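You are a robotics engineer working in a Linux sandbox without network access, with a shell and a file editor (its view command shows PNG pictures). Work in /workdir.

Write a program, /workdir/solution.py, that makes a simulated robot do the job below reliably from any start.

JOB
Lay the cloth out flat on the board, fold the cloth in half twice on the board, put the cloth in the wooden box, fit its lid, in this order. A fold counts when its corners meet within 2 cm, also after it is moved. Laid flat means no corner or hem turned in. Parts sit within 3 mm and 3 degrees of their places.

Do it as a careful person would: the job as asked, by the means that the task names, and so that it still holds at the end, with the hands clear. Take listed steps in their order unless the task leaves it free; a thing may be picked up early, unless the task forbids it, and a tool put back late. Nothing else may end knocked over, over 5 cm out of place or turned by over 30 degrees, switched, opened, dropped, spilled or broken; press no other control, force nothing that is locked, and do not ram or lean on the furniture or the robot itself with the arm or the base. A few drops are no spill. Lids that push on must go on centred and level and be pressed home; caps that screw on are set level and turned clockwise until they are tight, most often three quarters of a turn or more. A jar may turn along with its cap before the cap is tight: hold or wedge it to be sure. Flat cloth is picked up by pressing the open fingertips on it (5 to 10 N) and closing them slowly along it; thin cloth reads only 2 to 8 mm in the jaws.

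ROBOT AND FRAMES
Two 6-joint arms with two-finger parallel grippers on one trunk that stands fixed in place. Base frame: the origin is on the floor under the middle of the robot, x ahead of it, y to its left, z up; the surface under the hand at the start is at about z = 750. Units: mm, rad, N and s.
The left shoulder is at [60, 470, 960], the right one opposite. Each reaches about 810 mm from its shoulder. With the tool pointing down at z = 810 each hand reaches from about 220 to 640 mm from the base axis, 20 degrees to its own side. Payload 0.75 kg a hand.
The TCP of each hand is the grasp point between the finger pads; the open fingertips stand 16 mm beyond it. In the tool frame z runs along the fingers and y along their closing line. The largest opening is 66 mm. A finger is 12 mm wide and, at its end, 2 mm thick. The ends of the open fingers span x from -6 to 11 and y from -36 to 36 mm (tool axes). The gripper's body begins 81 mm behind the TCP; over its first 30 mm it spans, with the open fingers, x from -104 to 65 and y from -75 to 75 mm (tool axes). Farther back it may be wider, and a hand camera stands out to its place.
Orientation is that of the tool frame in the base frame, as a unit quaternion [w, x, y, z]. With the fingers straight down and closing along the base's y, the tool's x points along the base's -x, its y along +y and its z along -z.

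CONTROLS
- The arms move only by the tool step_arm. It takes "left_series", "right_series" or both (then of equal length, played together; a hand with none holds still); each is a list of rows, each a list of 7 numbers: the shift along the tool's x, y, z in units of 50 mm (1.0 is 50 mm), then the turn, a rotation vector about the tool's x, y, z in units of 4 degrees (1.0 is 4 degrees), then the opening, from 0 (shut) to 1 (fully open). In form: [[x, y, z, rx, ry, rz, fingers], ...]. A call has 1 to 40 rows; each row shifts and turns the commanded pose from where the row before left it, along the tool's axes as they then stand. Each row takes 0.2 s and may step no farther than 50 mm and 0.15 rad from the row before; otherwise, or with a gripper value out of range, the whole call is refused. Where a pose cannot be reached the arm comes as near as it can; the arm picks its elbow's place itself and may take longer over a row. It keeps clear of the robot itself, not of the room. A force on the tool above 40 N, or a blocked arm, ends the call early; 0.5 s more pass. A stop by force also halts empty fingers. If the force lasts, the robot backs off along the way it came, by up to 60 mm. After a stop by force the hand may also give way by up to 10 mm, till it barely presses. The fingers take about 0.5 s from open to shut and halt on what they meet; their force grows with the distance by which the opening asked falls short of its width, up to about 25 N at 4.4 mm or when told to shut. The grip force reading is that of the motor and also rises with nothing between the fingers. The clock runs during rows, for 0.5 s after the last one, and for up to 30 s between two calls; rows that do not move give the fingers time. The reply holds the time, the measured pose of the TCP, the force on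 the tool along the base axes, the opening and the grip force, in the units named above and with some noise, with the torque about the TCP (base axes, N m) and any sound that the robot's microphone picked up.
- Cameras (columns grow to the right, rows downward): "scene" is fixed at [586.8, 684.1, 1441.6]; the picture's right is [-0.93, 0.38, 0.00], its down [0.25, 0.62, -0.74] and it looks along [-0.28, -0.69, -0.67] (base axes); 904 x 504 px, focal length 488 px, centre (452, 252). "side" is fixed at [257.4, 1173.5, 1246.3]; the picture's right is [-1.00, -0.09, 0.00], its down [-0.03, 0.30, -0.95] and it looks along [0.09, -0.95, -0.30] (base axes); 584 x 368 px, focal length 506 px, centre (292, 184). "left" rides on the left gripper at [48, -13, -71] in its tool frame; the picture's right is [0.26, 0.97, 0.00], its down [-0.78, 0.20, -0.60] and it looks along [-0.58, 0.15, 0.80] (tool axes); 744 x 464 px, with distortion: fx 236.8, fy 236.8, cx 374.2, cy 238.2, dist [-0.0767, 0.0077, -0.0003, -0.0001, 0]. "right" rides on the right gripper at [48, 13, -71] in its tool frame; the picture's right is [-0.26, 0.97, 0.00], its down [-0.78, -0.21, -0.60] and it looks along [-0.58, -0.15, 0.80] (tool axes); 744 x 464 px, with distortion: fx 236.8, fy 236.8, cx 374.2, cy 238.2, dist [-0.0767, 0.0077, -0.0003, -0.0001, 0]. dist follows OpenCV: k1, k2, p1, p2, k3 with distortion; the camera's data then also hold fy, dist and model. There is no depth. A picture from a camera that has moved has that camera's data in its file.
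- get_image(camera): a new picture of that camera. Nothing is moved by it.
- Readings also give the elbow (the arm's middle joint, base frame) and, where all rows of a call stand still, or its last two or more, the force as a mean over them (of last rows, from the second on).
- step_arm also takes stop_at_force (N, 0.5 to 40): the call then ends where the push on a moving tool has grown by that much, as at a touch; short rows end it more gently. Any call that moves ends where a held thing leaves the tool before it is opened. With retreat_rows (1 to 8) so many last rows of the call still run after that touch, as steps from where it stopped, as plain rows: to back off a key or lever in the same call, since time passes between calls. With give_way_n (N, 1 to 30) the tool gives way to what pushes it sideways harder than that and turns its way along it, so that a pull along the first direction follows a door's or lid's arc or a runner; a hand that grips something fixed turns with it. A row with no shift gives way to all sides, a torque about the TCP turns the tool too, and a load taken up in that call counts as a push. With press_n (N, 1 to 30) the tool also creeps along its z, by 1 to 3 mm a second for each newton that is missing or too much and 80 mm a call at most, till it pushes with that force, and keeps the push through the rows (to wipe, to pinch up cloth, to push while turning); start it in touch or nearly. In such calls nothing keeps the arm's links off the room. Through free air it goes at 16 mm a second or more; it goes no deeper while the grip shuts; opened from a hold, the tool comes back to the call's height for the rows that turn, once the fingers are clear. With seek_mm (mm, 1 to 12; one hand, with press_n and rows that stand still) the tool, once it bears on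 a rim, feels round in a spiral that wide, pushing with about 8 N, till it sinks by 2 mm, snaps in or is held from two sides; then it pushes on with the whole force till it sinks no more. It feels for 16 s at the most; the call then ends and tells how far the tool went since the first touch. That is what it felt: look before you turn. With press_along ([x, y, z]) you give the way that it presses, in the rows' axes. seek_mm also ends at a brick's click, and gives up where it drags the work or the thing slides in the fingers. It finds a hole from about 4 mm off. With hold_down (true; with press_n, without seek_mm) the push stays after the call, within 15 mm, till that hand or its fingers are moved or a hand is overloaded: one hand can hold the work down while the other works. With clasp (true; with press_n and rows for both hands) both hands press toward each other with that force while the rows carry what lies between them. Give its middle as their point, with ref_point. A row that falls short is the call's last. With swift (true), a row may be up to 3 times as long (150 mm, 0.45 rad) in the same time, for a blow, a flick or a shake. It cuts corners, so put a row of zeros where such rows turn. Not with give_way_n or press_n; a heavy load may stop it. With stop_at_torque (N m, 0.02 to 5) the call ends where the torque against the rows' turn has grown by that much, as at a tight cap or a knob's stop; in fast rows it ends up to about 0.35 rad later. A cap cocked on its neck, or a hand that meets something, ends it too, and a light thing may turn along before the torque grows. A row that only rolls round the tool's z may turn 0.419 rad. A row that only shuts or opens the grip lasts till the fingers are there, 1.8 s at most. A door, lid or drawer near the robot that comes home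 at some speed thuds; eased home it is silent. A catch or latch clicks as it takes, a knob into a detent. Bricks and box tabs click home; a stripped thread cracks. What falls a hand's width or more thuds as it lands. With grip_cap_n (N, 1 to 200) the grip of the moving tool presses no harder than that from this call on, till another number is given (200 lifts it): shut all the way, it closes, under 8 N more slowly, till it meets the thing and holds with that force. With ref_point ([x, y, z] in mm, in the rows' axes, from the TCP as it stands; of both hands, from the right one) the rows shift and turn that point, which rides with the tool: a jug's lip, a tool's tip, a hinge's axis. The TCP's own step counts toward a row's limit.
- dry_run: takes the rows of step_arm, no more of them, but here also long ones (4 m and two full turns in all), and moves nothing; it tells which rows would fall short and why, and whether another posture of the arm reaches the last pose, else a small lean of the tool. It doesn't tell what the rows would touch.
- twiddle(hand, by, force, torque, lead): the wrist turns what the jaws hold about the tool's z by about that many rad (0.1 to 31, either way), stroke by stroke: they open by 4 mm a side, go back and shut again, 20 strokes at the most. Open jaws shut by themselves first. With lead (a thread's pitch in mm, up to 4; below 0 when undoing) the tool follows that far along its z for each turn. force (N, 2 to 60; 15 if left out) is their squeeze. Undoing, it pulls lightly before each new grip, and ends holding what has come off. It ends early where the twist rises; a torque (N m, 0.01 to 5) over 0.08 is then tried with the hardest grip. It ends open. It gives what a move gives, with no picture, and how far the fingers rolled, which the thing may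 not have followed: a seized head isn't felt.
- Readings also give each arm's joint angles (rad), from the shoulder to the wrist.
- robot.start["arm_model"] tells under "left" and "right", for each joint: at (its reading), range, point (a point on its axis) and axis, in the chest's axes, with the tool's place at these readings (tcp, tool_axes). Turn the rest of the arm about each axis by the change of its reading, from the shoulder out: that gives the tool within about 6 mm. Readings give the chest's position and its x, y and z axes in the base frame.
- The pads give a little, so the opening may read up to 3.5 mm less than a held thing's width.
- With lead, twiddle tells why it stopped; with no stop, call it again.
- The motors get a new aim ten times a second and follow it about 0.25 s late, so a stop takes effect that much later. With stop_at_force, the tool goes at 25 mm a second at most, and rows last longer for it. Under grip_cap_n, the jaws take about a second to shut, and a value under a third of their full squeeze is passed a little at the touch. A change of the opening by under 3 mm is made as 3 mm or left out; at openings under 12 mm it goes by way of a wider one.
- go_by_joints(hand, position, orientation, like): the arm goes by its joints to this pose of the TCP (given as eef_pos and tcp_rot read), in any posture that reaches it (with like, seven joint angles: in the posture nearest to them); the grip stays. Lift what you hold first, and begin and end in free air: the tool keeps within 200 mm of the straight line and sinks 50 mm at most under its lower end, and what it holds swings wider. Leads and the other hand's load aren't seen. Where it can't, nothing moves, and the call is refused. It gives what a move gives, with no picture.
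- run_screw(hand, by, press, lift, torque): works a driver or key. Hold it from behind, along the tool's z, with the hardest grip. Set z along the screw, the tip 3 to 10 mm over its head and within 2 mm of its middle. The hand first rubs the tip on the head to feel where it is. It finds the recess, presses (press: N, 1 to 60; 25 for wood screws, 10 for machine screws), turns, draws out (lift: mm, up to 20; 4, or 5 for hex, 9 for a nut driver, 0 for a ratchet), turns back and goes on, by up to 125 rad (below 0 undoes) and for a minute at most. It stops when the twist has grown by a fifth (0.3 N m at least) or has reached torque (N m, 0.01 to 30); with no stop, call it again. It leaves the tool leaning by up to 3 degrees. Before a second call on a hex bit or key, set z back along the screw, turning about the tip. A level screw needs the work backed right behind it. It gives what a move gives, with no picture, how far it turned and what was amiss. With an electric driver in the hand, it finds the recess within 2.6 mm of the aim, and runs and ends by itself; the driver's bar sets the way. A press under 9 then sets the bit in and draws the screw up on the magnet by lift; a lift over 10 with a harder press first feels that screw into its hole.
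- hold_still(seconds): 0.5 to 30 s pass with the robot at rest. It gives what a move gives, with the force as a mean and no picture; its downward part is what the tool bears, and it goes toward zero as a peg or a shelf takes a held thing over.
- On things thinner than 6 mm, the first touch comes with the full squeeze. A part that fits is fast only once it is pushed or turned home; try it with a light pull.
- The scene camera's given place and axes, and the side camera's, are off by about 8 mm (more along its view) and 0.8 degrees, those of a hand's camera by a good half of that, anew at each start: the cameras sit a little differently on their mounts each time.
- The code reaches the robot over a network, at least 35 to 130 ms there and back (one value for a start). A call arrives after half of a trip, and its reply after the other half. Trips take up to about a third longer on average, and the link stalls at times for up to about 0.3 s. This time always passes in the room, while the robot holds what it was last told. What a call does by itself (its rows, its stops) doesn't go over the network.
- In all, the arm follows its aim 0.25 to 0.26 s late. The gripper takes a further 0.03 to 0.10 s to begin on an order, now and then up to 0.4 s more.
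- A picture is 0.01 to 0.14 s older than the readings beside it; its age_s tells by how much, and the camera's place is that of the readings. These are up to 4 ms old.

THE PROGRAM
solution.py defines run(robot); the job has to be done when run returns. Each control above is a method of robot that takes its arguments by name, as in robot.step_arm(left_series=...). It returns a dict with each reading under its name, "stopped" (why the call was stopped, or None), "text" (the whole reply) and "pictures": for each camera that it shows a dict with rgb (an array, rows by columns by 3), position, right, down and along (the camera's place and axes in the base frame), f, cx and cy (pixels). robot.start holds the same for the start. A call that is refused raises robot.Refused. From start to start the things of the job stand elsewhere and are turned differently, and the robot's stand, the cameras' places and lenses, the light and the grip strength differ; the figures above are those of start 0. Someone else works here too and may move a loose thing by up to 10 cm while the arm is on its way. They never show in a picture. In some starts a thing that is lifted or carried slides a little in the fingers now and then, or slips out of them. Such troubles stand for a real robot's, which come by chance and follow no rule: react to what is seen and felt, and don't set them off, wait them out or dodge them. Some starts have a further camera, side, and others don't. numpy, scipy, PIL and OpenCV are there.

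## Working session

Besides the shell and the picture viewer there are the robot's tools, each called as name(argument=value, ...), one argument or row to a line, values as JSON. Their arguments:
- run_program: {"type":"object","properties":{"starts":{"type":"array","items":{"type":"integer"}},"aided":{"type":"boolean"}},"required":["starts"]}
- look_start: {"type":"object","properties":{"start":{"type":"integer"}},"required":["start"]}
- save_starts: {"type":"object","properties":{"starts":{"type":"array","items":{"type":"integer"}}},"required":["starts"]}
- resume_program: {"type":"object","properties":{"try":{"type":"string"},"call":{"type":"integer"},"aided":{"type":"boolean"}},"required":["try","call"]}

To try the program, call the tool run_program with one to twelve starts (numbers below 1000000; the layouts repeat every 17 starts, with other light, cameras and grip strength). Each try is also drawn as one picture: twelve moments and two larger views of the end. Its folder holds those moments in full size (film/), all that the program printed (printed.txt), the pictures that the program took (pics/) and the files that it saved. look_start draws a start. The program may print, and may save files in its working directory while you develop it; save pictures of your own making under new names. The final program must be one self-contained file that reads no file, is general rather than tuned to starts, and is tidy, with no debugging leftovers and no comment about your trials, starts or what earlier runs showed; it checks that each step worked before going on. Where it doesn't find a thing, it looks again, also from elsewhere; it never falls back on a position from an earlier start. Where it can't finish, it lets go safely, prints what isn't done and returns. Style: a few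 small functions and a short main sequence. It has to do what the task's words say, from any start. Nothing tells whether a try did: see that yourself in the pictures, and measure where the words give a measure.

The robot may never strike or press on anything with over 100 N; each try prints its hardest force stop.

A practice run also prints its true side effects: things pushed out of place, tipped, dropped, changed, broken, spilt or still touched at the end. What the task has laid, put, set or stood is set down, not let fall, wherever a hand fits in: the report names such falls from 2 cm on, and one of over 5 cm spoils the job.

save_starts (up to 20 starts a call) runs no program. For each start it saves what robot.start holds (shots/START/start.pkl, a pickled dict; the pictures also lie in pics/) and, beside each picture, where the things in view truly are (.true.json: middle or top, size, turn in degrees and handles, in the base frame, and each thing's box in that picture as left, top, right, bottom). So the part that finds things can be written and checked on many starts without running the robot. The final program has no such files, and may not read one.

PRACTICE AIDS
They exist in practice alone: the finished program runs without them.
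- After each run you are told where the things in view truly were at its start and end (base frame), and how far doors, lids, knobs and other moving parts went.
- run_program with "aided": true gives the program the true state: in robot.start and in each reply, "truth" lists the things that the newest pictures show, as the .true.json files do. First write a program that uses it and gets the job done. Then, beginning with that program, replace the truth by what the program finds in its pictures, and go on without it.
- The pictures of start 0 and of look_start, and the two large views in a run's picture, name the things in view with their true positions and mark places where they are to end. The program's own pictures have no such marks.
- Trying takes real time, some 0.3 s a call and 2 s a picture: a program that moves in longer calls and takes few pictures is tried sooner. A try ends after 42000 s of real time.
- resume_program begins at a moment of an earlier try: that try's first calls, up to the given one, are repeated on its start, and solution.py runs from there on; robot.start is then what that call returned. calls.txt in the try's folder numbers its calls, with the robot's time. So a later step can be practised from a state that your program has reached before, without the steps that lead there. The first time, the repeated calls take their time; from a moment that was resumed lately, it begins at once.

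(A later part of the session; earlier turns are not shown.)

```bash
cd /workdir && cat src/d_rig.py src/e_sight.py
```

```text
# ---------------------------------------------------------------- moving

class Rig:
    """The robot: moves both arms together and takes pictures."""

    STICTION = np.array([.15, .6, .6, .3, .3, .3]) * DEG

    def __init__(self, robot):
        self.robot = robot
        self.arms = self.left, self.right = [Arm(name, robot.start) for name in ("left", "right")]
        self.scene_error, self.board = np.zeros(6), None

    def picture(self, camera):
        return developed(self.robot.get_image(camera=camera)["pictures"][camera])

    def scene(self, picture=None):
        picture = picture or self.picture("scene")
        return View(picture, picture["position"] + self.scene_error[:3],
                    turn(self.scene_error[3:]) @ camera_axes(picture))

    def look(self, arm):
        return arm.view(self.picture(arm.name))

    def read(self, reading):
        for arm in (self.left, self.right):
            arm.read(reading)
        return reading["stopped"]

    def anchor(self, arm):
        """Rows count from the commanded pose: make that the pose at which the hand stands."""
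        arm.aim, arm.lead = arm.joints, np.zeros(6)
        tip, rot = arm.forward(arm.aim)
        like = np.insert(arm.aim * np.where([1, 0, 0, 1, 0, 1], -arm.side, 1), 2, 0)
        try:
            self.read(self.robot.go_by_joints(
                hand=arm.name, position=(tip - rot[:, 2] * FINGER).tolist(), like=like.tolist(),
                orientation=np.roll(Rotation.from_matrix(rot).as_quat(), 1).tolist()))
        except self.robot.Refused as refusal:
            print("going on from the pose as read:", refusal)

    def move(self, paths, speed=220.0, tries=3):
        """Take each hand along its steps, all in time with each other."""
        loaded = [arm for arm in paths if arm.holding and all(not step.opening for step in paths[arm])]
        for arm in paths:
            if arm.aim is None:
                self.anchor(arm)
        rows = {arm: [] for arm in paths}
        for steps in zip_longest(*paths.values(), fillvalue=Step()):
            legs = [(arm.aim, arm.head_for(step)) for arm, step in zip(paths, steps)]
            count = max(arm.rows_needed(*leg, speed) for arm, leg in zip(paths, legs))
            for arm, leg in zip(paths, legs):
                rows[arm] += arm.rows(*leg, count)
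        for first in range(0, len(rows[arm]), 40):
            series = {arm.name + "_series": rows[arm][first:first + 40] for arm in paths}
            stopped = self.read(self.robot.step_arm(**series))
            if stopped:
                break
        if not stopped and any(abs(arm.aim - arm.joints).max() > 3.2 * DEG for arm in paths):
            stopped = "a hand fell short"
        if stopped:
            for arm in paths:
                arm.aim, arm.goal = None, Step(*arm.pose())
        if not all(arm.holding for arm in loaded):
            raise Trouble("a hand lost its hold")
        if stopped:
            # The stop for a lost load also comes when only a loose layer of cloth leaves the fingers.
            if tries == 1 or not ("left the tool" in stopped or "fell short" in stopped):
                raise Trouble(stopped)
            passed = np.argmin([length(step.tip - arm.goal.tip) for step in paths[arm] if step.tip is not None] or 0)
            self.move({arm: steps[passed:] for arm, steps in paths.items()}, speed, tries - 1)

    def settle(self, arms, within=1.5, tries=3):
        """Lead the joints on against their friction till the hands are at their goals."""
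        for _ in range(tries):
            late = [arm for arm in arms if length(arm.goal.tip - arm.pose()[0]) > within]
            if not late:
                return
            for arm in late:
                miss = arm.solve(*arm.goal[:2]) - arm.joints
                ahead = np.sign(miss) * np.maximum((arm.lead + miss) * np.sign(miss), self.STICTION)
                arm.lead = np.clip(np.where(abs(miss) > .08 * DEG, ahead, arm.lead), -3 * DEG, 3 * DEG)
            self.move({arm: [Step()] for arm in late})

    def carry(self, *targets, speed=200.0):
        """Take the hands through these targets as if a bar joined them."""
        arms = list(targets[0])
        paths = {arm: [] for arm in arms}
        for start, end in zip([{arm: arm.goal for arm in arms}, *targets], targets):
            tips = np.array([[target[arm].tip for arm in arms] for target in (start, end)])
            middles = tips.mean(1)
            spokes = tips - middles[:, None]
            swing = wrap(bearing(spokes[1, 0]) - bearing(spokes[0, 0]))
            for share in np.linspace(0, 1, int(length(tips[1] - tips[0]).max() / 100) + 2)[1:]:
                for arm, first, last in zip(arms, *spokes):
                    spoke = turn(UP * swing * share) @ mix(first, turn(-UP * swing) @ last, share)
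                    rot = start[arm].rot @ turn(turn_between(start[arm].rot, end[arm].rot) * share)
                    paths[arm].append(arm.step_to(mix(*middles, share) + spoke, rot))
        self.move(paths, speed)

    def press(self, arms, force, openings, slide=np.zeros(3), along=None, **options):
        """Press down, or along a way in the tool's axes, while the fingers go through these openings."""
        rots = [arm.pose()[1] for arm in arms]
        series = {arm.name + "_series": [[*(slide @ rot / 50 / len(openings)).tolist(), 0, 0, 0, float(opening)]
                                         for opening in openings] for arm, rot in zip(arms, rots)}
        along = -np.mean(rots, 0)[2] if along is None else along
        stopped = self.read(self.robot.step_arm(**series, press_n=force, press_along=along.tolist(), **options))
        for arm in arms:
            arm.aim, arm.goal, arm.opening = None, Step(*arm.pose()), openings[-1]
        return stopped

    def rise(self, arm):
        """A step straight up, clear of what stands on the table."""
        return arm.step_to(arm.goal.tip + UP * max(self.board.centre[2] + 120 - arm.goal.tip[2], 0), arm.goal.rot)

    def park(self, arms):
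        """Take these hands out of the way, each to its own side."""
        if arms:
            self.move({arm: [self.rise(arm), arm.step_to(arm.shoulder + [300, 60 * arm.side, 70], pointing(0))]
                       for arm in arms})

    def grip(self, arms, opening):
        self.move({arm: [Step(opening=opening)] for arm in arms})


def on_board(board, ahead, left, up=0.0):
    """A point given from the middle of the board, along its sides."""
    return board.centre + turn(UP * board.yaw) @ np.array([ahead, left, up], float)


def calibrate(rig):
    """Find the board, and fit the errors of the arms and cameras to its edges seen from many sides."""
    scene = rig.picture("scene")
    score, rough = find_square(rig.scene(scene), np.array([400.0, -150.0, 746.0]), 850, BOARD)
    if score < .7:
        raise Trouble("the board is not in view")
    rough = Square(rough.centre, wrap(rough.yaw + 20 * DEG, QUARTER) - 20 * DEG)
    rig.arms = [arm for arm in rig.arms if length(rough.centre - arm.shoulder) < 900]
    shots = []
    for ahead, out, up, yaw, lean in ((-60, 230, 260, 30, -10), (-90, 190, 150, -10, -5), (0, 330, 230, 85, 5),
                                      (90, 270, 190, 130, 5), (40, 200, 290, 80, -5)):
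        rig.move({arm: [arm.step_to(on_board(rough, ahead, out * arm.side, up),
                                    pointing(rough.yaw - yaw * DEG * arm.side, lean * DEG), 1.0), Step(), Step()]
                  for arm in rig.arms})
        shots += [(arm, rig.picture(arm.name), arm.joints) for arm in rig.arms]

    def finger_ends(arm):
        picture, joints = next(shot[1:] for shot in shots if shot[0] is arm)
        tip, rot = arm.pose(joints)
        return arm.view(picture, joints).pixels(tip + np.array([[8, -33.4, 0], [8, 33.4, 0]]) @ rot.T)

    def finger_misses():
        return 2 * np.ravel([finger_ends(arm) - seen for arm, seen in ends.items() if seen is not None])

    def model(x):
        rig.board = Square(rough.centre + x[:3] * 25, rough.yaw + x[3] * 3 * DEG)
        rig.scene_error = x[4:10] * np.repeat([10, .8 * DEG], 3)
        for arm, error in zip(rig.arms, x[10:].reshape(len(rig.arms), -1)):
            arm.error = error * Arm.SPREAD
        views = [rig.scene(scene)] + [arm.view(picture, joints) for arm, picture, joints in shots]
        return [(view, *slab_outline(rig.board, BOARD, BOARD_HEIGHT, view.place)) for view in views]

    ends = {arm: fingertip_pixels([arm.view(*shot[1:]) for shot in shots if shot[0] is arm], finger_ends(arm))
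            for arm in rig.arms}
    x, agreeing = fit_outlines(model, 10 + len(Arm.SPREAD) * len(rig.arms), (45, 25, 10, 4), finger_misses)
    model(x)
    if agreeing < 25 * len(shots):
        raise Trouble("the cameras do not agree on the board")


# ---------------------------------------------------------------- seeing the cloth

class Cloth:
    """The cloth as seen from above: a level grid with its footprint and its red lines."""

    HALF, PITCH = 300, 2.0

    def __init__(self, views, around, board):
        self.points = ground(np.r_[around[:2], board.centre[2] + 2], 0, self.HALF, self.PITCH)
        shown = np.array([view.shows(self.points) for view in views])
        colours = np.array([view.colours(view.pixels(self.points)) for view in views])
        pale = np.array([self.pale(view, seen, board) for view, seen in zip(views, colours)])
        allowed = (self.points[..., 0] > 150) | (abs(self.points[..., 1]) > 680)
        allowed &= (abs((self.points - board.centre) @ turn(UP * board.yaw)) < (280, 590, 9)).all(-1)
        parts = ndimage.label(ndimage.binary_opening(
            (pale | ~shown).all(0) & shown.any(0) & allowed, np.ones((3, 3))))[0]
        largest = parts == np.bincount(parts.ravel(), minlength=2)[1:].argmax() + 1
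        self.mask = ndimage.binary_fill_holes(ndimage.binary_closing(largest, np.ones((3, 3))))
        self.whole = ndimage.binary_erosion(shown.any(0), iterations=3)[self.mask].all()
        self.cells = self.points[self.mask]
        self.share = len(self.cells) * (self.PITCH / CLOTH) ** 2
        nearest = (np.array([length(self.points - view.place) for view in views]) + 1e4 * ~shown).argmin(0)
        self.outline = np.choose(nearest, pale) & ndimage.binary_dilation(self.mask, iterations=10) | self.mask
        red = np.choose(nearest, np.log(colours[..., 0] / colours[..., 1]))
        inner = ndimage.binary_erosion(self.mask, iterations=2).astype(float)
        self.red = inner * (red - ndimage.gaussian_filter(red * inner, 6)
                            / (ndimage.gaussian_filter(inner, 6) + 1e-6))

    @staticmethod
    def pale(view, colours, board):
        """Which colours are neither blue like the table nor as dark or as yellow as the board."""
        brown = view.colours(view.pixels(ground(*board, BOARD / 2 - 6, 6)))
        brown = brown[(warmth(brown) > .33) & (brown[..., 0] > np.maximum(1.17 * brown[..., 1], 70))]
        _, board_green, board_blue = np.median(brown, 0) if len(brown) > 200 else (130, 100, 75)
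        green, blue = colours[..., 1], colours[..., 2]
        warm = warmth(colours) > -.12
        bright = blue > np.maximum(1.25 * board_blue, .58 * ndimage.maximum_filter(blue * warm, 7))
        return ndimage.binary_closing(warm & bright & (green / blue < .96 * board_green / board_blue))

    def at(self, layer, points):
        cells = (np.asarray(points) - self.points[0, 0])[..., :2] / self.PITCH
        return ndimage.map_coordinates(layer.astype(float), np.moveaxis(cells, -1, 0), order=1)

    def corners(self):
        """Places where the outline is square, best first; true corners have red lines along both hems."""
        def match(layer, kernel):
            return cv2.filter2D(layer.astype(np.float32), -1, kernel.astype(np.float32))

        offsets, angles, scores = ground(np.zeros(3), 0, 66, self.PITCH), np.arange(0, 360, 6) * DEG, []
        for angle in angles:
            u, v = offsets @ heading(angle - QUARTER / 2), offsets @ heading(angle + QUARTER / 2)
            depth, near = np.minimum(u, v), np.maximum(u, v) < 44
            patch = near & (depth > 5)
            lines = np.exp(-((u - 24) / 6) ** 2) + np.exp(-((v - 24) / 6) ** 2)
            lines = patch * (lines - lines[patch].mean()) / lines[patch].std() / patch.sum()
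            bands = [[near & side & (abs(depth - middle) < 5) for middle in (6, -7)] for side in (u < v, v < u)]
            shape = np.minimum(*(match(self.mask, within / within.sum()) - match(self.outline, beyond / beyond.sum())
                                 for within, beyond in bands))
            likeness = match(self.red, lines) / np.sqrt(abs(match(self.red ** 2, patch / patch.sum())) + 2e-5)
            scores.append(np.maximum(shape, 0) ** 2 * (.5 + .6 * np.maximum(likeness, 0)))
        best, angle = np.max(scores, 0), angles[np.argmax(scores, 0)]
        peaks = (best == ndimage.maximum_filter(best, 25)) & (best > .15)
        return sorted(map(Corner, best[peaks], self.points[peaks], angle[peaks]), key=lambda c: -c.score)


def lookout(arm, centre):
    """A pose from which this hand's camera sees the surroundings of centre, clear of the fingers."""
    for back, off in product(range(190, 600, 50), (90, 75, 60, 45)):
        yaw, lean = -arm.side * off * DEG, np.arctan2(back + 160, 440) - 22 * DEG
        tip, rot = centre - heading(yaw) * back + UP * 370, pointing(yaw, lean) @ turn(UP * arm.side * 10 * DEG)
        if arm.reaches(tip, rot):
            return Step(tip, rot, 1.0)
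    raise Trouble(f"the {arm.name} hand cannot look at {np.round(centre)}")


def survey(rig, centre):
    """Lift the hands and take a picture of centre with each of them."""
    rig.move({arm: [rig.rise(arm), lookout(arm, centre), Step()] for arm in rig.arms})
    return [rig.look(arm) for arm in rig.arms]


def find_cloth(rig, expected):
    """Look for the cloth where it is expected, then all along the table."""
    for centre in (expected, *(on_board(rig.board, 0, left) for left in (0, 360, -250))):
        for _ in range(2):
            cloth = Cloth(survey(rig, centre), centre, rig.board)
            if cloth.share < .07:
                break
            if cloth.whole:
                return cloth
            centre = cloth.cells.mean(0)
        else:
            return cloth
    raise Trouble("the cloth is not in view")
```

```bash
cd /workdir && cat src/f_cloth.py dev/e10.py dev/spy.py mk.py pr lg last tmp/v1.py dev/off.py
```

```text
# ---------------------------------------------------------------- handling the cloth

def apart(holds):
    """Whether two hands at these poses keep off each other."""
    (first, first_rot, _), (second, second_rot, _) = holds.values()
    way = heading(bearing(second - first))
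    body = np.vstack([Arm.BODY, [(side * 45, 0, -HAND) for side in (1, -1)]])
    return (body @ first_rot.T @ way).max() - (body @ second_rot.T @ way).min() + 20 < length(second - first)


def pinch(rig, holds, opening):
    """Press the open fingertips on the cloth and close them slowly."""
    rig.park([arm for arm in rig.arms if arm not in holds])
    rig.move({arm: [arm.step_to(hold.tip + UP * 110, hold.rot, opening)] for arm, hold in holds.items()})
    rig.move({arm: [Step(hold.tip + UP * up, hold.rot) for up in (50, 18, 8)] for arm, hold in holds.items()}, 120)
    stopped = rig.press(holds, 7, [opening, opening, *np.linspace(opening, .2, int(opening * 9)), 0.0])
    for _ in range(3):
        if stopped or min(arm.squeeze for arm in holds) < 10:
            stopped = rig.press(holds, 7, [0.0] * 3)
    if not all(arm.holding for arm in holds):
        raise Trouble("the fingers did not catch the cloth")


def let_go(rig):
    """Lower what is still held to the table, and open the hands."""
    loaded = [arm for arm in rig.arms if arm.holding and arm.goal.tip[2] > rig.board.centre[2] + 40]
    if loaded:
        rig.park([arm for arm in rig.arms if arm not in loaded])
        middle = np.mean([arm.goal.tip for arm in loaded], 0)
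        rig.carry({arm: Step(arm.goal.tip - middle + work_place(rig) + UP * 25, arm.goal.rot) for arm in loaded})
    rig.grip(rig.arms, 1.0)


def lay_down(rig, ends, way, drop):
    """Trail the hanging cloth onto the board along way, till the hands are at ends."""
    def shifted(back, up):
        return {arm: Step(end.tip - way * back * drop + UP * up * drop, end.rot) for arm, end in ends.items()}

    rig.carry(shifted(1.25, 1.15))
    rig.carry(*(shifted(*point) for point in ((1.18, 1.0), (.8, .86), (.45, .66), (.15, .36), (0, 0))), speed=160)


def shake_out(rig, corners):
    """Hang the cloth from one hand and lay it down lengthwise. Gives where it then lies."""
    for corner, arm in product(corners, rig.arms):
        tip = corner.place + heading(corner.inward) * 30
        if hold := arm.level_step(tip, bearing(tip - arm.shoulder), 30):
            break
    else:
        raise Trouble("the cloth is out of reach")
    end = Step(np.array([350.0, 290.0 * arm.side, rig.board.centre[2] + 10]), pointing(-arm.side * 45 * DEG))
    pinch(rig, {arm: hold}, .55)
    rig.carry({arm: Step(tip + UP * 330, hold.rot)})
    lay_down(rig, {arm: end}, Y * arm.side, 365)
    rig.press([arm], 3, np.linspace(.2, .56, 4))
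    return end.tip - Y * arm.side * 150


def pair_rating(first, second):
    """Corners far apart are good to hold, and those at the two ends of one hem are best."""
    span, way = length(second.place - first.place), bearing(second.place - first.place)
    turns = np.array([wrap(first.inward - way), -wrap(second.inward - way - np.pi)])
    askew = min(abs(turns - side * QUARTER / 2).max() for side in (1, -1))
    hem = np.clip(1.5 - askew / (30 * DEG), 0, 1) * (220 < span < CLOTH + 15)
    return (first.score + second.score) * (1 + .5 * hem) + min(span, 280) / 280


def corner_holds(rig, cloth, corners):
    """Poses of both hands at the best pair of corners that they reach, or None."""
    for first, second in sorted(combinations(corners, 2), key=lambda pair: -pair_rating(*pair))[:8]:
        tips = [corner.place + heading(corner.inward) * 35 for corner in (first, second)]
        if length(second.place - first.place) > CLOTH + 15:
            # Off the diagonal, the two other corners come to lie apart.
            hems = [heading(first.inward + side * QUARTER / 2) for side in (1, -1)]
            tips[0] = tips[0] + 55 * max(hems, key=lambda hem: cloth.at(
                cloth.mask, mix(first.place, tips[0], .3) + np.outer(np.arange(0, 110, 5), hem)).sum())
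        for left, right in sorted(permutations(tips), key=lambda order: order[1][1]):
            holds = {rig.left: rig.left.level_step(left, bearing(right - left), 90),
                     rig.right: rig.right.level_step(right, bearing(left - right), 90)}
            if left[1] > right[1] - 80 and all(holds.values()) and apart(holds):
                return holds
    return None


def work_place(rig):
    """The middle of the cloth's place on the board, drawn toward where both hands reach best."""
    toward = turn(-UP * rig.board.yaw) @ (np.array([405.0, 0, 0]) - rig.board.centre)
    return on_board(rig.board, *np.clip(toward[:2], -28, 28))


def stretch_out(rig, cloth, holds):
    """Hang the cloth between both hands, draw it taut and lay it on the board. Gives where it then lies."""
    left, right = (hold.tip for hold in holds.values())
    swing = wrap(rig.board.yaw + QUARTER - bearing(left - right))
    way = heading(rig.board.yaw) * np.sign(np.cross(left - right, cloth.cells.mean(0) - right)[2])
    yaws = {arm: bearing(hold.rot[:, 1]) - QUARTER + swing for arm, hold in holds.items()}
    across, place = heading(rig.board.yaw + QUARTER), work_place(rig)
    pinch(rig, holds, .55)
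    rig.carry({arm: Step(hold.tip + UP * 150, hold.rot) for arm, hold in holds.items()},
              {arm: Step(place + across * arm.side * (length(left - right) / 2 - 5) + UP * 320,
                         pointing(rig.board.yaw - arm.side * QUARTER, 12 * DEG)) for arm in holds})
    rig.press(holds, 2, [0.0] * 3, along=turn(Y * 12 * DEG) @ X)
    span = min(length(rig.left.goal.tip - rig.right.goal.tip) - 6, 380)
    rig.robot.say('span', int(length(left - right)), int(span), [arm.width for arm in holds])
    ends = {arm: place + way * 115 + across * arm.side * span / 2 + UP * 10 for arm in holds}
    ends = {arm: arm.level_step(tip, yaws[arm], 40) or Step(tip, pointing(yaws[arm])) for arm, tip in ends.items()}
    lay_down(rig, ends, way, min(CLOTH ** 2 / (span + 50) - 42, 280))
    rig.robot.say('laid')
    rig.press(holds, 3, np.linspace(.2, .56, 4), slide=way * 22)
    return place


def true_corners(rig):
    s=rig.robot; return s.corners()+rig.board.centre-np.array(s.T['board']['top'])
def run(robot):
    spy=Spy(robot); rig=attach(spy,Rig(spy)); calibrate(rig); B=rig.board
    at=on_board(B,0,360)
    try:
      for k in range(6):
        cloth=find_cloth(rig,at); C=cloth.corners(); c=true_corners(rig); sides=length(c-np.roll(c,1,0))
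        spy.say(k,'share',round(cloth.share,2),'sides',sides.round(),[(round(float(x.score),2),int(length((c-x.place)[:,:2]).argmin()),int(length((c-x.place)[:,:2]).min())) for x in C[:6]])
        if sides.min()>306 and cloth.share>.93: break
        H=corner_holds(rig,cloth,C[:7]) if np.ptp(cloth.cells,axis=0).max()>240 else None
        if H: spy.say('holds',[(int(length((c-h.tip)[:,:2]).argmin()),int(length((c-h.tip)[:,:2]).min())) for h in H.values()])
        try: at=cloth.cells.mean(0); at=stretch_out(rig,cloth,H) if H else shake_out(rig,C)
        except Trouble as t: spy.say('TROUBLE',str(t)[:80],[a.width for a in rig.arms]); let_go(rig)
    except Exception: import traceback; spy.say(traceback.format_exc())
    print(' '*3000)
import pickle, time, sys
np.set_printoptions(precision=1, suppress=True, linewidth=220)
class Spy:
    """dev wrapper: logs each call"""
    def __init__(s,robot):
        s.r=robot; s.Refused=robot.Refused; s.start=dict(robot.start); s.T={}; s.n=CALL0; s.t0=time.time(); s.rig=None; s.log=open('log.txt','w'); s.pk=open('views.pkl','wb'); s.t=0; s.marks={}
        s.start['pictures']=dict(s.start.get('pictures',{})); s.note(s.start)
        for h in ('left','right'):
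            if h not in s.start['pictures']: s.start['pictures'][h]=s.get_image(camera=h)['pictures'][h]
    def note(s,r):
        for t in r.get('truth',[]): s.T[t['name']]=t
    def where(s):
        f=sys._getframe(2); o=[]
        while f and f.f_code.co_name!='run':
            if f.f_code.co_name not in('move','picture','<listcomp>','<dictcomp>','call','main'): o.append(f.f_code.co_name)
            f=f.f_back
        return '/'.join(o[::-1])
    def cloth(s):
        t=s.T.get('cloth'); return f"{np.array(t['own_corners']).astype(int).tolist()} open={t['lies_open']} top={t['top_z']}" if t else ''
    def corners(s): return np.array(s.T['cloth']['own_corners'])
    def state(s):
        g=s.rig; return dict(err={a.name:a.error.tolist() for a in (g.left,g.right)},mount={a.name:[m.tolist() for m in a.mount] for a in (g.left,g.right)},scene=g.scene_error.tolist(),board=g.board and [g.board.centre.tolist(),float(g.board.yaw)],arms=[a.name for a in g.arms])
    def get_image(s,camera):
        r=s.r.get_image(camera=camera); s.n+=1; s.note(r); w=s.where(); print(s.n,'pic',camera,w,file=s.log,flush=True)
        if s.rig and s.rig.board:
            p=dict(r['pictures'][camera]); p['rgb']=cv2.imencode('.jpg',p['rgb'],[1,97,cv2.IMWRITE_JPEG_SAMPLING_FACTOR,cv2.IMWRITE_JPEG_SAMPLING_FACTOR_444])[1]
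            pickle.dump(dict(n=s.n,cam=camera,where=w,pic=p,q={a.name:a.joints for a in (s.rig.left,s.rig.right)},w={a.name:a.width for a in (s.rig.left,s.rig.right)},T=dict(s.T),state=s.state()),s.pk); s.pk.flush()
        return r
    def __getattr__(s,name):
        def call(**k):
            r=getattr(s.r,name)(**k); s.n+=1; s.note(r); s.t=r.get('time_s',s.t); o=f"{s.n} {name if name!='step_arm' else ''} {s.where()} t={s.t} {r.get('stopped') or ''}"
            for a in (s.rig.left,s.rig.right):
                if (a.name+'_series' in k or k.get('hand')==a.name) and name!='dry_run':
                    a.read(r); o+=f"\n     {a.name[0]} {a.pose()[0]} e={a.pose()[0]-a.goal.tip} F={r[a.name+'_force']} w={a.width} g={a.squeeze}"
            x=[l for l in r.get('text','').split('\n') if l.strip() and not l.startswith(('left_','right_','time_s','chest','truth','stopped'))]
            if x: o+='\n     TEXT '+' | '.join(x)[:300]
            d=s.gap()
            if d<45: o+=f'\n     NEAR {d:.0f}'
            c=s.cloth()
            if c!=s.marks.get('c'): o+='\n     cloth '+c; s.marks['c']=c
            for x in r:
                if 'sound' in x or 'heard' in x: o+=f'\n     {x} {r[x]}'
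            print(o,file=s.log,flush=True); return r
        return call
    def gap(s):
        P=[]
        for a in (s.rig.left,s.rig.right):
            t,R=a.pose(); w=t-R[:,2]*HAND; e=a.shoulder+turn(UP*a.joints[0])@turn(Y*a.joints[1])@UPPER_ARM
            P.append(np.vstack([t+Arm.BODY@R.T,np.linspace(t,w,6),np.linspace(w,e,8)]))
        return length(P[0][:,None]-P[1]).min()
    def say(s,*a):
        print(f'#{s.n} t={s.t} real={time.time()-s.t0:.0f}',*a,s.cloth(),flush=True); print('##',*a,file=s.log,flush=True)
def attach(spy,rig):
    spy.rig=rig
    if STATE and spy.start['time_s']>0:
        for a in (rig.left,rig.right):
            a.error=np.array(STATE['err'][a.name]); a.mount=tuple(np.array(m) for m in STATE['mount'][a.name]); a.goal=Step(*a.pose()); a.opening=0.0 if a.squeeze>2 else min(1.,a.width/66)
        rig.scene_error=np.array(STATE['scene']); rig.board=Square(np.array(STATE['board'][0]),STATE['board'][1]); rig.arms=[a for a in rig.arms if a.name in STATE['arms']]
    return rig
#!/usr/bin/env python3
"""mk.py exp.py [try call]: src/*.py + spy + exp -> solution.py (state of the calibration taken from that try)"""
import sys,glob,pickle,py_compile,os
os.chdir('/workdir')
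def views(d):
    f=open(f'/workdir/runs/{d}/views.pkl','rb')
    while True:
        try: yield pickle.load(f)
        except EOFError: return
if __name__=='__main__':
    st=next(views(sys.argv[2]))['state'] if len(sys.argv)>2 else None
    open('solution.py','w').write(''.join(open(f).read() for f in sorted(glob.glob('src/*.py')))+f'\nSTATE={st!r}\nCALL0={sys.argv[3] if st else 0}\n'+open('dev/spy.py').read()+''.join(open(f).read() for f in sys.argv[1].split('+')))
    py_compile.compile('solution.py',doraise=True); os.system('date')
#!/bin/bash
# pr run starts...: printed output without the cloth's corners
r=$1; shift; for s in "$@"; do echo "== $s"; sed -e 's/ \[\[[-0-9, ]*\], \[[-0-9, ]*\], \[[-0-9, ]*\], \[[-0-9, ]*\]\] open=/ o/' -e 's/ real=[0-9]*//' -e 's/ top=.*//' -e 's/, /,/g' -e 's/  */ /g' runs/${r}_start$s/printed.txt | grep -v '^ *$'; done
#!/bin/bash
# lg dir from to [c]: compact log
awk -v a=$2 -v b=$3 '/^[0-9]/{n=$1} n>=a&&n<=b' runs/$1/log.txt | ( [ -z "$4" ] && grep -v '^ *cloth' || cat ) | sed -e 's/  */ /g' -e 's/lag=\[[^]]*\] //' -e 's/\[ /[/g'
#!/bin/bash
# last n cols w: montage of the last n pictures of the newest run
d=$(ls -d runs/* | tail -1); python3 mont.py ${2:-3} ${3:-500} $(ls $d/pics/*.png | sort | tail -$1)
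exec(open('/workdir/dev/off.py').read())
ims=[];L=[]
for s in sys.argv[2:]:
    for P in surveys(f'{sys.argv[1]}_start{s}'):
        C=cloth_of(P); ims.append(show(C,P[0],200,1.25)); L.append(f"{s} #{P[1]['n']} {C.share:.2f} {'' if C.whole else 'part'}")
tiles(ims,6,L)
"""offline helpers: load src + rebuild views"""
import sys,glob; sys.path.insert(0,'/workdir')
import mk
from mont import mont
exec(''.join(open(f).read() for f in sorted(glob.glob('/workdir/src/*.py'))))
np.set_printoptions(precision=1,suppress=True,linewidth=200)
def arm_of(v,name):
    a=Arm.__new__(Arm); a.name=name; a.side=1 if name=='left' else -1; a.shoulder=np.array([60.,470*a.side,960]); s=v['state']
    a.error=np.array(s['err'][name]); a.mount=tuple(np.array(m) for m in s['mount'][name]); a.joints=v['q'][name]; a.width=v['w'][name]; return a
def pic_of(v):
    p=dict(v['pic']); p['rgb']=cv2.imdecode(p['rgb'],1); return developed(p)
def view_of(v):
    p=pic_of(v)
    if v['cam']=='scene':
        e=np.array(v['state']['scene']); return View(p,p['position']+e[:3],turn(e[3:])@camera_axes(p))
    return arm_of(v,v['cam']).view(p)
def board_of(v): b=v['state']['board']; return Square(np.array(b[0]),b[1])
def corners_of(v):
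    T=v['T']; return np.array(T['cloth']['own_corners'])+board_of(v).centre-np.array(T['board']['top'])
def bgr(c): return np.ascontiguousarray(np.clip(c,0,255).astype(np.uint8)[...,::-1])
def tiles(ims,cols,labels=None,k=1,out='/workdir/tmp/a.png'):
    ims=[cv2.resize(i,None,fx=k,fy=k,interpolation=cv2.INTER_AREA if k<1 else cv2.INTER_LINEAR) for i in ims]
    if labels:
        for i,l in zip(ims,labels): cv2.putText(i,str(l),(3,14),0,.45,(0,255,255),1,cv2.LINE_AA)
    while len(ims)%cols: ims.append(ims[0]*0)
    cv2.imwrite(out,np.vstack([np.hstack(ims[i:i+cols]) for i in range(0,len(ims),cols)]))
def top(v,half=190,pitch=.8,cen=None,mark=True):
    V=view_of(v); c=corners_of(v); B=board_of(v)
    if cen is None: cen=np.array(v['T']['cloth']['centre'])+B.centre-v['T']['board']['top']; cen[2]=B.centre[2]+2
    im=bgr(V.colours(V.pixels(ground(cen,0,half,pitch))))
    for i,p in enumerate(c):
        q=((p-cen)[:2]+half)/pitch
        if mark: cv2.circle(im,(int(q[1]),int(q[0])),2,(255,0,0),-1); cv2.putText(im,str(i),(int(q[1])+3,int(q[0])-3),0,.4,(0,200,0),1)
    return im
def show(C,v,half=220,p=1.2):
    B=board_of(v); cen=C.cells.mean(0); im=top(v,half,p,cen); f=lambda x:tuple(int(k) for k in (((x-cen)[:2]+half)/p)[::-1])
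    for x in C.points[C.mask&~ndimage.binary_erosion(C.mask)]: cv2.circle(im,f(x),0,(0,255,0),-1)
    for c in C.corners()[:7]: cv2.line(im,f(c.place),f(c.place+heading(c.inward)*25),(0,0,255),1); cv2.putText(im,f'{c.score:.2f}'[1:],f(c.place+heading(c.inward)*25),0,.45,(0,0,0),2)
    return im
def surveys(d):
    V=[v for v in mk.views(d) if v['where'].endswith('survey/look')]
    return list(zip(V[0::2],V[1::2]))
def cloth_of(P): return Cloth([view_of(v) for v in P],np.array(P[0]['T']['cloth']['centre']),board_of(P[0]))
```

```bash
cd /workdir && ./pr 016 0 1 2 3 5 6 7 8 9 11 13 16; python3 tmp/v1.py 016 0 1 2 3
```

```text
== 0
#21 t=27.9 0 share 0.21 sides [ 38. 85. 180. 119.] [(0.54,0,46),(0.52,0,20),(0.35,1,2),(0.3,2,120),(0.25,2,51),(0.24,2,86)] o0.23
#34 t=61.6 1 share 0.28 sides [216. 93. 208. 115.] [(0.69,0,5),(0.67,2,1),(0.56,3,8),(0.56,0,39),(0.45,1,71),(0.34,2,104)] o0.29
#34 t=61.6 holds [(0,29),(2,34)] o0.29
#44 t=85.2 span 245 237 [2.4,2.4] o0.2
#48 t=93.5 laid o0.3
#54 t=99.1 2 share 0.28 sides [242. 205. 234. 136.] [(0.62,0,88),(0.49,2,6),(0.42,3,77),(0.4,1,23),(0.37,0,4),(0.24,3,35)] o0.32
#54 t=99.1 holds [(0,88),(3,60)] o0.32
#63 t=118.7 TROUBLE a hand lost its hold [0.0,2.4] o0.32
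#71 t=131.8 3 share 0.3 sides [249. 216. 151. 91.] [(0.59,0,117),(0.42,3,15),(0.4,2,2),(0.3,1,26),(0.3,3,76),(0.21,0,3)] o0.33
#71 t=131.8 holds [(0,111),(2,33)] o0.33
#81 t=153.4 span 208 198 [2.7,2.7] o0.17
#85 t=161.9 laid o0.33
#91 t=168.2 4 share 0.29 sides [269. 105. 225. 185.] [(0.94,0,34),(0.81,0,50),(0.67,3,3),(0.26,2,107),(0.26,3,56),(0.25,2,61)] o0.34
#91 t=168.2 holds [(0,31),(3,34)] o0.34
#101 t=190.7 span 215 208 [2.4,1.5] o0.19
#105 t=199.0 laid o0.51
#111 t=204.5 5 share 0.53 sides [274. 81. 196. 298.] [(0.81,3,5),(0.66,0,64),(0.51,2,2),(0.48,1,70),(0.44,0,5),(0.22,3,117)] o0.55
#111 t=204.5 holds [(0,48),(3,39)] o0.55
#121 t=226.6 span 218 208 [3.6,2.4] o0.19
#128 t=237.5 laid o0.52
== 1
#24 t=29.3 0 share 0.24 sides [ 42. 89. 208. 145.] [(0.49,0,50),(0.46,2,41),(0.34,3,9),(0.29,3,66),(0.26,2,85),(0.26,1,6)] o0.26
#37 t=71.3 1 share 0.53 sides [177. 188. 234. 232.] [(0.77,2,3),(0.53,0,54),(0.44,1,114),(0.34,2,94),(0.32,0,2),(0.28,1,140)] o0.53
#37 t=71.3 holds [(1,83),(2,35)] o0.53
#46 t=91.1 TROUBLE a hand lost its hold [0.3,2.7] o0.5
#54 t=101.9 2 share 0.53 sides [180. 192. 245. 243.] [(0.57,0,1),(0.51,0,73),(0.33,1,113),(0.3,2,10),(0.26,1,148),(0.25,2,92)] o0.54
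#54 t=101.9 holds [(0,84),(2,44)] o0.54
#64 t=123.9 span 294 286 [1.9,2.9] o0.15
#68 t=131.6 laid o0.4
#74 t=137.7 3 share 0.41 sides [201. 246. 265. 273.] [(0.92,1,2),(0.49,0,47),(0.28,0,47),(0.26,2,89),(0.22,2,45),(0.2,2,18)] o0.41
#74 t=137.7 holds [(0,33),(3,27)] o0.41
#81 t=152.8 span 190 186 [3.0,2.4] o0.12
#85 t=161.1 laid o0.72
#91 t=167.3 4 share 0.78 sides [239. 260. 304. 279.] [(0.87,3,3),(0.75,2,2),(0.72,1,3),(0.41,3,113),(0.4,0,44),(0.33,3,86)] o0.78
#91 t=167.3 holds [(3,31),(2,32)] o0.78
#101 t=189.4 span 241 235 [2.6,2.6] o0.15
#105 t=197.8 laid o0.88
#111 t=203.9 5 share 0.94 sides [308. 311. 302. 285.] [(0.9,0,1),(0.85,3,0),(0.82,1,3),(0.57,2,4),(0.19,3,57),(0.18,2,76)] o0.92
#111 t=203.9 holds [(0,33),(3,34)] o0.92
#120 t=224.9 TROUBLE a hand lost its hold [0.0,2.7] o0.89
== 2
#21 t=25.9 0 share 0.18 sides [ 38. 83. 201. 137.] [(0.53,1,7),(0.35,0,41),(0.34,2,31),(0.23,0,20),(0.17,1,98),(0.17,1,62)] o0.22
#37 t=72.6 1 share 0.34 sides [215. 43. 148. 115.] [(0.75,3,1),(0.66,2,37),(0.32,0,92),(0.28,1,74),(0.22,1,83),(0.21,0,51)] o0.35
#37 t=72.6 holds [(0,25),(3,36)] o0.35
#47 t=95.0 span 196 185 [3.0,2.3] o0.2
#51 t=103.6 laid o0.39
#57 t=109.6 2 share 0.43 sides [294. 101. 149. 289.] [(0.61,0,4),(0.49,2,20),(0.44,0,64),(0.43,3,1),(0.26,0,45),(0.26,0,103)] o0.44
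#57 t=109.6 holds [(2,15),(3,35)] o0.44
#64 t=124.2 span 241 233 [2.3,2.7] o0.1
#68 t=132.8 laid o0.91
#74 t=138.6 3 share 0.97 sides [317. 308. 303. 309.] [(0.92,0,1),(0.76,1,2),(0.62,3,4),(0.45,2,7),(0.19,3,128),(0.15,2,108)] o0.96
#74 t=138.6 holds [(1,33),(0,35)] o0.96
#85 t=160.4 span 261 254 [9.5,2.7] o0.15
#89 t=168.9 laid o0.9
#95 t=174.9 4 share 0.99 sides [313. 307. 304. 315.] [(0.86,1,5),(0.86,0,1),(0.76,2,2),(0.68,3,2)] o0.99
#95 t=174.9 holds [(1,29),(0,33)] o0.99
#102 t=188.5 span 262 253 [2.3,1.9] o0.13
#106 t=197.1 laid o0.89
#112 t=202.9 5 share 0.93 sides [308. 300. 277. 316.] [(0.97,0,2),(0.74,2,3),(0.66,3,1),(0.41,1,2)] o0.93
#112 t=202.9 holds [(3,35),(0,33)] o0.93
#122 t=227.0 span 255 246 [2.7,2.7] o0.12
#126 t=235.6 laid o0.95
== 3
#21 t=26.0 0 share 0.19 sides [ 33. 75. 214. 156.] [(0.53,0,30),(0.44,0,50),(0.38,3,71),(0.34,2,51),(0.24,2,125),(0.15,3,29)] o0.25
#37 t=66.2 1 share 0.29 sides [213. 205. 149. 80.] [(0.5,2,1),(0.46,3,47),(0.41,0,44),(0.33,2,42),(0.27,1,8),(0.24,3,103)] o0.3
#37 t=66.2 holds [(0,28),(2,33)] o0.3
#47 t=88.5 span 260 251 [4.2,2.5] o0.23
#51 t=96.8 laid o0.36
#57 t=102.5 2 share 0.38 sides [238. 188. 288. 278.] [(0.65,3,2),(0.36,2,3),(0.35,0,13),(0.33,1,87),(0.19,2,132),(0.18,1,5)] o0.39
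#57 t=102.5 holds [(3,33),(2,31)] o0.39
#60 t=110.7 TROUBLE the fingers did not catch the cloth [0.0,2.5] o0.39
#72 t=121.3 3 share 0.39 sides [230. 180. 297. 280.] [(0.86,3,3),(0.49,2,4),(0.33,0,33),(0.33,0,56),(0.32,1,79),(0.24,1,8)] o0.4
#72 t=121.3 holds [(3,32),(2,32)] o0.4
#78 t=137.9 TROUBLE the fingers did not catch the cloth [0.0,3.4] o0.4
#84 t=143.6 4 share 0.38 sides [221. 171. 299. 277.] [(0.82,3,1),(0.54,2,10),(0.34,1,78),(0.3,0,23),(0.26,1,7),(0.2,0,54)] o0.4
#84 t=143.6 holds [(3,34),(2,29)] o0.4
#87 t=156.4 TROUBLE the fingers did not catch the cloth [0.0,6.8] o0.4
#93 t=162.0 5 share 0.38 sides [217. 164. 298. 278.] [(0.76,3,2),(0.62,2,6),(0.42,0,27),(0.33,1,80),(0.28,1,7),(0.21,2,106)] o0.4
#93 t=162.0 holds [(3,33),(2,28)] o0.4
#99 t=178.1 TROUBLE the fingers did not catch the cloth [0.0,4.0] o0.4
== 5
#21 t=28.3 0 share 0.23 sides [ 44. 77. 200. 146.] [(0.51,0,46),(0.45,1,4),(0.31,3,70),(0.28,2,41),(0.23,1,101),(0.22,3,3)] o0.24
#34 t=65.4 1 share 0.27 sides [105. 119. 161. 173.] [(0.58,0,26),(0.46,2,2),(0.42,2,74),(0.41,0,98),(0.17,2,73),(0.15,3,77)] o0.29
#34 t=65.4 holds [(0,13),(2,61)] o0.29
#47 t=90.8 span 216 208 [3.4,2.6] o0.21
#51 t=99.4 laid o0.33
#57 t=105.2 2 share 0.33 sides [219. 179. 291. 166.] [(0.86,1,6),(0.72,2,2),(0.39,0,22),(0.32,2,80),(0.27,3,103),(0.26,3,54)] o0.36
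#57 t=105.2 holds [(1,29),(2,35)] o0.36
#67 t=126.7 span 243 238 [2.1,2.9] o0.16
#71 t=134.9 laid o0.87
#77 t=141.0 3 share 0.93 sides [309. 273. 297. 306.] [(0.92,0,4),(0.8,3,2),(0.58,2,3),(0.5,1,3),(0.17,1,59),(0.16,1,71)] o0.91
#77 t=141.0 holds [(0,30),(3,34)] o0.91
#87 t=167.2 span 259 248 [1.9,2.2] o0.16
#91 t=175.8 laid o0.92
#97 t=181.7 4 share 0.98 sides [306. 307. 313. 302.] [(0.88,0,5),(0.83,1,1),(0.78,3,1),(0.67,2,5),(0.16,3,53),(0.15,3,54)] o0.96
#97 t=181.7 holds [(1,36),(0,30)] o0.96
#107 t=207.0 span 260 250 [2.1,1.3] o0.11
#114 t=218.3 laid o0.93
#120 t=224.1 5 share 0.98 sides [300. 300. 303. 312.] [(0.78,2,2),(0.78,3,1),(0.68,0,9),(0.48,1,4),(0.21,1,49),(0.21,1,62)] o0.97
#120 t=224.1 holds [(2,32),(3,33)] o0.97
#127 t=238.7 span 265 259 [2.2,1.3] o0.11
#131 t=247.0 laid o0.87
== 6
#21 t=27.3 0 share 0.19 sides [ 40. 83. 194. 134.] [(0.65,0,25),(0.33,0,39),(0.24,2,50),(0.22,2,86),(0.18,2,92),(0.17,1,32)] o0.23
#37 t=68.5 1 share 0.31 sides [170. 212. 174. 247.] [(0.31,2,91),(0.29,1,95),(0.28,2,5),(0.22,1,78),(0.22,1,70),(0.2,0,63)] o0.34
#37 t=68.5 holds [(0,48),(2,80)] o0.34
#47 t=91.7 span 269 261 [2.2,2.7] o0.16
#51 t=99.8 laid o0.5
#57 t=105.7 2 share 0.55 sides [181. 290. 273. 222.] [(0.63,0,3),(0.58,1,5),(0.42,2,61),(0.37,2,0),(0.32,0,88),(0.21,2,104)] o0.55
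#57 t=105.7 holds [(0,31),(1,29)] o0.55
#66 t=125.3 TROUBLE a hand lost its hold [2.3,0.4] o0.58
#74 t=137.6 3 share 0.44 sides [133. 93. 308. 233.] [(0.81,1,2),(0.7,2,3),(0.49,3,69),(0.44,0,89),(0.34,2,62),(0.27,3,42)] o0.46
#74 t=137.6 holds [(1,32),(2,31)] o0.46
#83 t=157.0 TROUBLE a hand lost its hold [0.0,2.0] o0.39
#91 t=169.9 4 share 0.3 sides [140. 89. 114. 141.] [(0.69,1,2),(0.57,2,86),(0.55,3,57),(0.54,3,70),(0.41,0,78),(0.3,2,101)] o0.33
#107 t=207.9 5 share 0.53 sides [209. 183. 150. 286.] [(0.75,3,4),(0.35,3,97),(0.3,1,79),(0.21,0,123),(0.21,2,62),(0.19,1,118)] o0.55
#107 t=207.9 holds [(1,102),(3,30)] o0.55
#113 t=224.4 TROUBLE the fingers did not catch the cloth [2.3,0.0] o0.5
== 7
#21 t=28.3 0 share 0.2 sides [ 58. 71. 196. 138.] [(0.42,2,42),(0.35,2,99),(0.32,0,67),(0.26,0,13),(0.25,1,85),(0.19,1,10)] o0.25
#34 t=61.0 1 share 0.24 sides [189. 162. 113. 77.] [(0.65,0,3),(0.56,2,100),(0.5,0,79),(0.38,2,27),(0.29,0,69),(0.29,1,9)] o0.25
#34 t=61.0 holds [(2,69),(0,32)] o0.25
#44 t=83.6 span 254 244 [3.8,3.1] o0.19
#48 t=92.0 laid o0.41
#54 t=97.9 2 share 0.46 sides [287. 291. 170. 103.] [(0.75,1,3),(0.44,2,105),(0.28,0,4),(0.26,2,57),(0.26,0,80),(0.25,2,13)] o0.46
#54 t=97.9 holds [(1,31),(0,32)] o0.46
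#61 t=116.7 span 240 233 [2.4,2.4] o0.17
#65 t=125.0 laid o0.81
#71 t=131.0 3 share 0.88 sides [213. 287. 307. 295.] [(0.82,1,0),(0.79,2,4),(0.75,3,39),(0.34,3,120),(0.32,0,14),(0.18,1,86)] o0.87
#71 t=131.0 holds [(1,34),(2,31)] o0.87
#81 t=156.2 span 260 247 [1.4,2.4] o0.13
#85 t=164.7 laid o0.95
#91 t=170.5 4 share 1.01 sides [313. 307. 285. 311.] [(0.8,3,4),(0.72,2,4),(0.71,0,2),(0.34,1,32),(0.22,1,51),(0.18,1,134)] o0.98
#91 t=170.5 holds [(2,30),(3,30)] o0.98
#100 t=190.0 TROUBLE the fingers did not catch the cloth [0.0,3.8] o0.95
#106 t=196.6 5 share 0.98 sides [305. 307. 303. 312.] [(0.82,3,2),(0.81,0,0),(0.7,2,4),(0.69,1,3),(0.21,1,47),(0.17,1,52)] o0.97
#106 t=196.6 holds [(0,35),(3,32)] o0.97
#113 t=214.9 span 259 249 [2.4,2.4] o0.12
#117 t=223.3 laid o0.91
== 8
#21 t=26.3 0 share 0.21 sides [ 55. 80. 200. 132.] [(0.47,2,31),(0.43,0,50),(0.42,2,89),(0.35,3,18),(0.33,0,22),(0.33,1,30)] o0.23
#25 t=39.4 TROUBLE the fingers did not catch the cloth [0.0,66.0] o0.24
#30 t=46.9 1 share 0.21 sides [ 55. 80. 205. 147.] [(0.4,0,46),(0.4,2,29),(0.38,0,25),(0.32,2,97),(0.24,1,90)] o0.24
#45 t=86.6 2 share 0.23 sides [153. 123. 219. 168.] [(0.69,2,66),(0.46,2,15),(0.36,1,4),(0.32,0,78),(0.26,0,43),(0.25,0,4)] o0.25
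#45 t=86.6 holds [(0,32),(2,55)] o0.25
#55 t=108.7 span 224 219 [2.2,2.9] o0.2
#59 t=116.8 laid o0.35
#65 t=122.6 3 share 0.36 sides [200. 251. 282. 133.] [(0.78,1,2),(0.43,2,12),(0.29,0,46),(0.26,2,99),(0.24,0,35),(0.23,0,3)] o0.38
#65 t=122.6 holds [(1,32),(2,36)] o0.38
#75 t=143.9 span 227 224 [2.6,9.6] o0.13
#79 t=152.1 laid o0.86
#85 t=158.0 4 share 0.9 sides [316. 308. 284. 277.] [(0.86,0,0),(0.85,2,12),(0.72,3,1),(0.71,1,1),(0.16,2,55),(0.16,2,90)] o0.9
#85 t=158.0 holds [(0,35),(3,34)] o0.9
#94 t=181.8 TROUBLE a hand lost its hold [0.0,2.4] o0.83
#102 t=194.3 5 share 0.68 sides [219. 310. 305. 185.] [(0.9,2,15),(0.77,0,6),(0.75,1,2),(0.58,3,119),(0.35,2,64),(0.19,3,74)] o0.67
#102 t=194.3 holds [(1,34),(2,26)] o0.67
#112 t=215.4 span 257 252 [2.4,2.9] o0.09
#116 t=223.8 laid o0.85
== 9
#21 t=27.4 0 share 0.25 sides [ 53. 68. 197. 151.] [(0.58,2,62),(0.51,1,4),(0.37,1,81),(0.33,2,70),(0.25,0,45),(0.25,3,31)] o0.29
#37 t=72.9 1 share 0.32 sides [245. 184. 120. 21.] [(0.45,0,93),(0.44,2,73),(0.26,0,36),(0.25,0,0),(0.24,2,126),(0.19,1,15)] o0.34
#37 t=72.9 holds [(2,64),(0,90)] o0.34
#47 t=95.1 span 229 221 [2.6,2.7] o0.17
#51 t=103.4 laid o0.35
#57 t=109.3 2 share 0.35 sides [287. 113. 205. 184.] [(0.78,3,2),(0.47,0,115),(0.42,3,82),(0.32,2,82),(0.32,0,8),(0.16,1,14)] o0.36
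#57 t=109.3 holds [(3,34),(0,40)] o0.36
#66 t=128.3 TROUBLE a hand lost its hold [0.0,3.1] o0.32
#74 t=140.4 3 share 0.27 sides [119. 57. 218. 187.] [(0.75,3,3),(0.57,0,35),(0.51,0,18),(0.48,3,76),(0.35,1,40),(0.3,1,104)] o0.3
#78 t=152.1 TROUBLE the fingers did not catch the cloth [0.0,66.0] o0.31
#83 t=158.1 4 share 0.27 sides [129. 57. 221. 182.] [(0.81,3,0),(0.54,3,68),(0.48,0,17),(0.37,1,39),(0.24,2,73),(0.19,1,104)] o0.31
#87 t=174.1 TROUBLE the fingers did not catch the cloth [0.0,66.0] o0.31
#92 t=180.2 5 share 0.27 sides [132. 60. 222. 181.] [(0.77,3,0),(0.62,3,70),(0.46,0,16),(0.3,1,40),(0.25,2,65),(0.2,1,104)] o0.3
#92 t=180.2 holds [(2,67),(1,29)] o0.3
#99 t=198.4 span 206 198 [3.1,2.6] o0.18
#103 t=207.1 laid o0.34
== 11
#21 t=27.3 0 share 0.23 sides [ 59. 79. 186. 142.] [(0.67,1,64),(0.54,0,19),(0.5,2,43),(0.38,1,7),(0.24,3,68),(0.24,2,81)] o0.25
#34 t=59.6 1 share 0.19 sides [41. 85. 49. 72.] [(0.74,1,1),(0.54,3,105),(0.4,3,99),(0.29,2,27),(0.21,3,106),(0.2,3,103)] o0.21
#38 t=72.1 TROUBLE the fingers did not catch the cloth [0.0,65.9] o0.2
#43 t=83.4 2 share 0.21 sides [40. 98. 68. 80.] [(0.55,3,106),(0.48,1,3),(0.35,2,11),(0.31,3,104),(0.28,3,105),(0.22,0,46)] o0.23
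#59 t=124.6 3 share 0.22 sides [ 63. 30. 100. 110.] [(0.51,1,4),(0.43,2,13),(0.34,2,87),(0.3,3,100),(0.3,3,98),(0.28,1,73)] o0.23
#75 t=167.3 4 share 0.31 sides [ 91. 173. 84. 152.] [(0.93,0,5),(0.54,2,10),(0.46,0,75),(0.35,2,89),(0.29,3,59),(0.29,2,124)] o0.33
#75 t=167.3 holds [(2,74),(0,30)] o0.33
#84 t=189.3 TROUBLE a hand lost its hold [0.0,1.9] o0.18
#93 t=204.9 5 share 0.23 sides [122. 69. 106. 155.] [(0.49,2,51),(0.49,0,67),(0.48,3,14),(0.48,2,113),(0.43,1,67),(0.43,1,66)] o0.24
== 13
#27 t=32.2 0 share 0.22 sides [ 59. 81. 186. 121.] [(0.46,0,18),(0.44,0,54),(0.41,1,72),(0.4,3,5),(0.3,2,95),(0.24,2,57)] o0.24
#40 t=64.1 1 share 0.36 sides [199. 212. 152. 224.] [(0.62,0,30),(0.62,3,8),(0.39,0,142),(0.37,2,88),(0.27,0,70),(0.19,2,18)] o0.38
#40 t=64.1 holds [(0,18),(3,36)] o0.38
#50 t=88.2 span 182 173 [3.3,2.0] o0.16
#54 t=96.4 laid o0.71
#60 t=103.1 2 share 0.77 sides [213. 244. 303. 298.] [(0.83,2,2),(0.8,3,1),(0.75,1,3),(0.62,0,31),(0.21,0,90),(0.19,3,60)] o0.76
#60 t=103.1 holds [(2,32),(3,33)] o0.76
#70 t=132.2 span 247 232 [2.0,2.3] o0.1
#74 t=142.1 laid o0.93
#80 t=148.2 3 share 0.99 sides [305. 313. 310. 269.] [(0.79,0,1),(0.55,2,10),(0.52,1,2),(0.32,3,16),(0.26,3,45),(0.18,3,95)] o0.97
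#80 t=148.2 holds [(1,34),(0,35)] o0.97
#90 t=169.9 span 264 257 [2.0,2.6] o0.11
#94 t=178.0 laid o0.85
#103 t=186.3 4 share 0.92 sides [252. 285. 283. 305.] [(0.73,3,5),(0.72,0,30),(0.64,2,7),(0.4,1,20),(0.18,3,49),(0.17,2,81)] o0.89
#103 t=186.3 holds [(3,31),(0,23)] o0.89
#109 t=203.4 TROUBLE the fingers did not catch the cloth [2.6,0.0] o0.85
#115 t=210.2 5 share 0.86 sides [243. 270. 290. 302.] [(0.71,0,23),(0.7,3,5),(0.54,2,8),(0.36,1,33),(0.23,0,80),(0.23,3,46)] o0.84
#115 t=210.2 holds [(3,31),(0,25)] o0.84
#128 t=236.4 span 219 210 [2.6,2.6] o0.11
#132 t=246.8 laid o0.91
== 16
#21 t=25.5 0 share 0.25 sides [ 66. 104. 205. 157.] [(0.5,2,40),(0.44,0,45),(0.44,1,2),(0.25,1,104),(0.22,0,31),(0.21,0,10)] o0.28
#34 t=63.4 1 share 0.34 sides [129. 87. 255. 207.] [(0.95,0,0),(0.57,3,99),(0.48,2,72),(0.35,1,90),(0.24,3,78),(0.23,2,38)] o0.35
#34 t=63.4 holds [(2,48),(1,20)] o0.35
#44 t=84.9 span 251 244 [2.9,2.1] o0.22
#48 t=93.7 laid o0.28
#54 t=99.6 2 share 0.29 sides [118. 87. 226. 187.] [(0.46,2,33),(0.45,2,74),(0.42,0,4),(0.36,1,62),(0.28,1,66),(0.24,1,70)] o0.31
#54 t=99.6 holds [(2,45),(1,30)] o0.31
#64 t=120.1 span 256 250 [3.6,2.8] o0.22
#68 t=129.0 laid o0.26
#74 t=134.9 3 share 0.28 sides [118. 103. 206. 187.] [(0.59,0,5),(0.46,3,65),(0.44,2,43),(0.31,2,76),(0.31,2,76),(0.31,0,77)] o0.29
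#74 t=134.9 holds [(2,31),(3,31)] o0.29
#84 t=156.5 span 223 218 [2.1,3.7] o0.21
#88 t=164.7 laid o0.52
#94 t=170.4 4 share 0.54 sides [191. 293. 216. 161.] [(0.93,1,4),(0.52,0,5),(0.37,2,78),(0.32,0,66),(0.31,2,88),(0.24,2,75)] o0.55
#94 t=170.4 holds [(1,33),(0,32)] o0.55
#104 t=193.3 span 238 233 [2.3,2.8] o0.18
#108 t=202.0 laid o0.79
#114 t=208.4 5 share 0.87 sides [230. 284. 315. 225.] [(0.86,0,9),(0.82,2,4),(0.78,1,3),(0.64,3,80),(0.32,3,110),(0.21,3,68)] o0.86
#114 t=208.4 holds [(1,34),(0,35)] o0.86
#124 t=229.8 span 235 228 [2.6,1.7] o0.12
#128 t=238.5 laid o0.87
```

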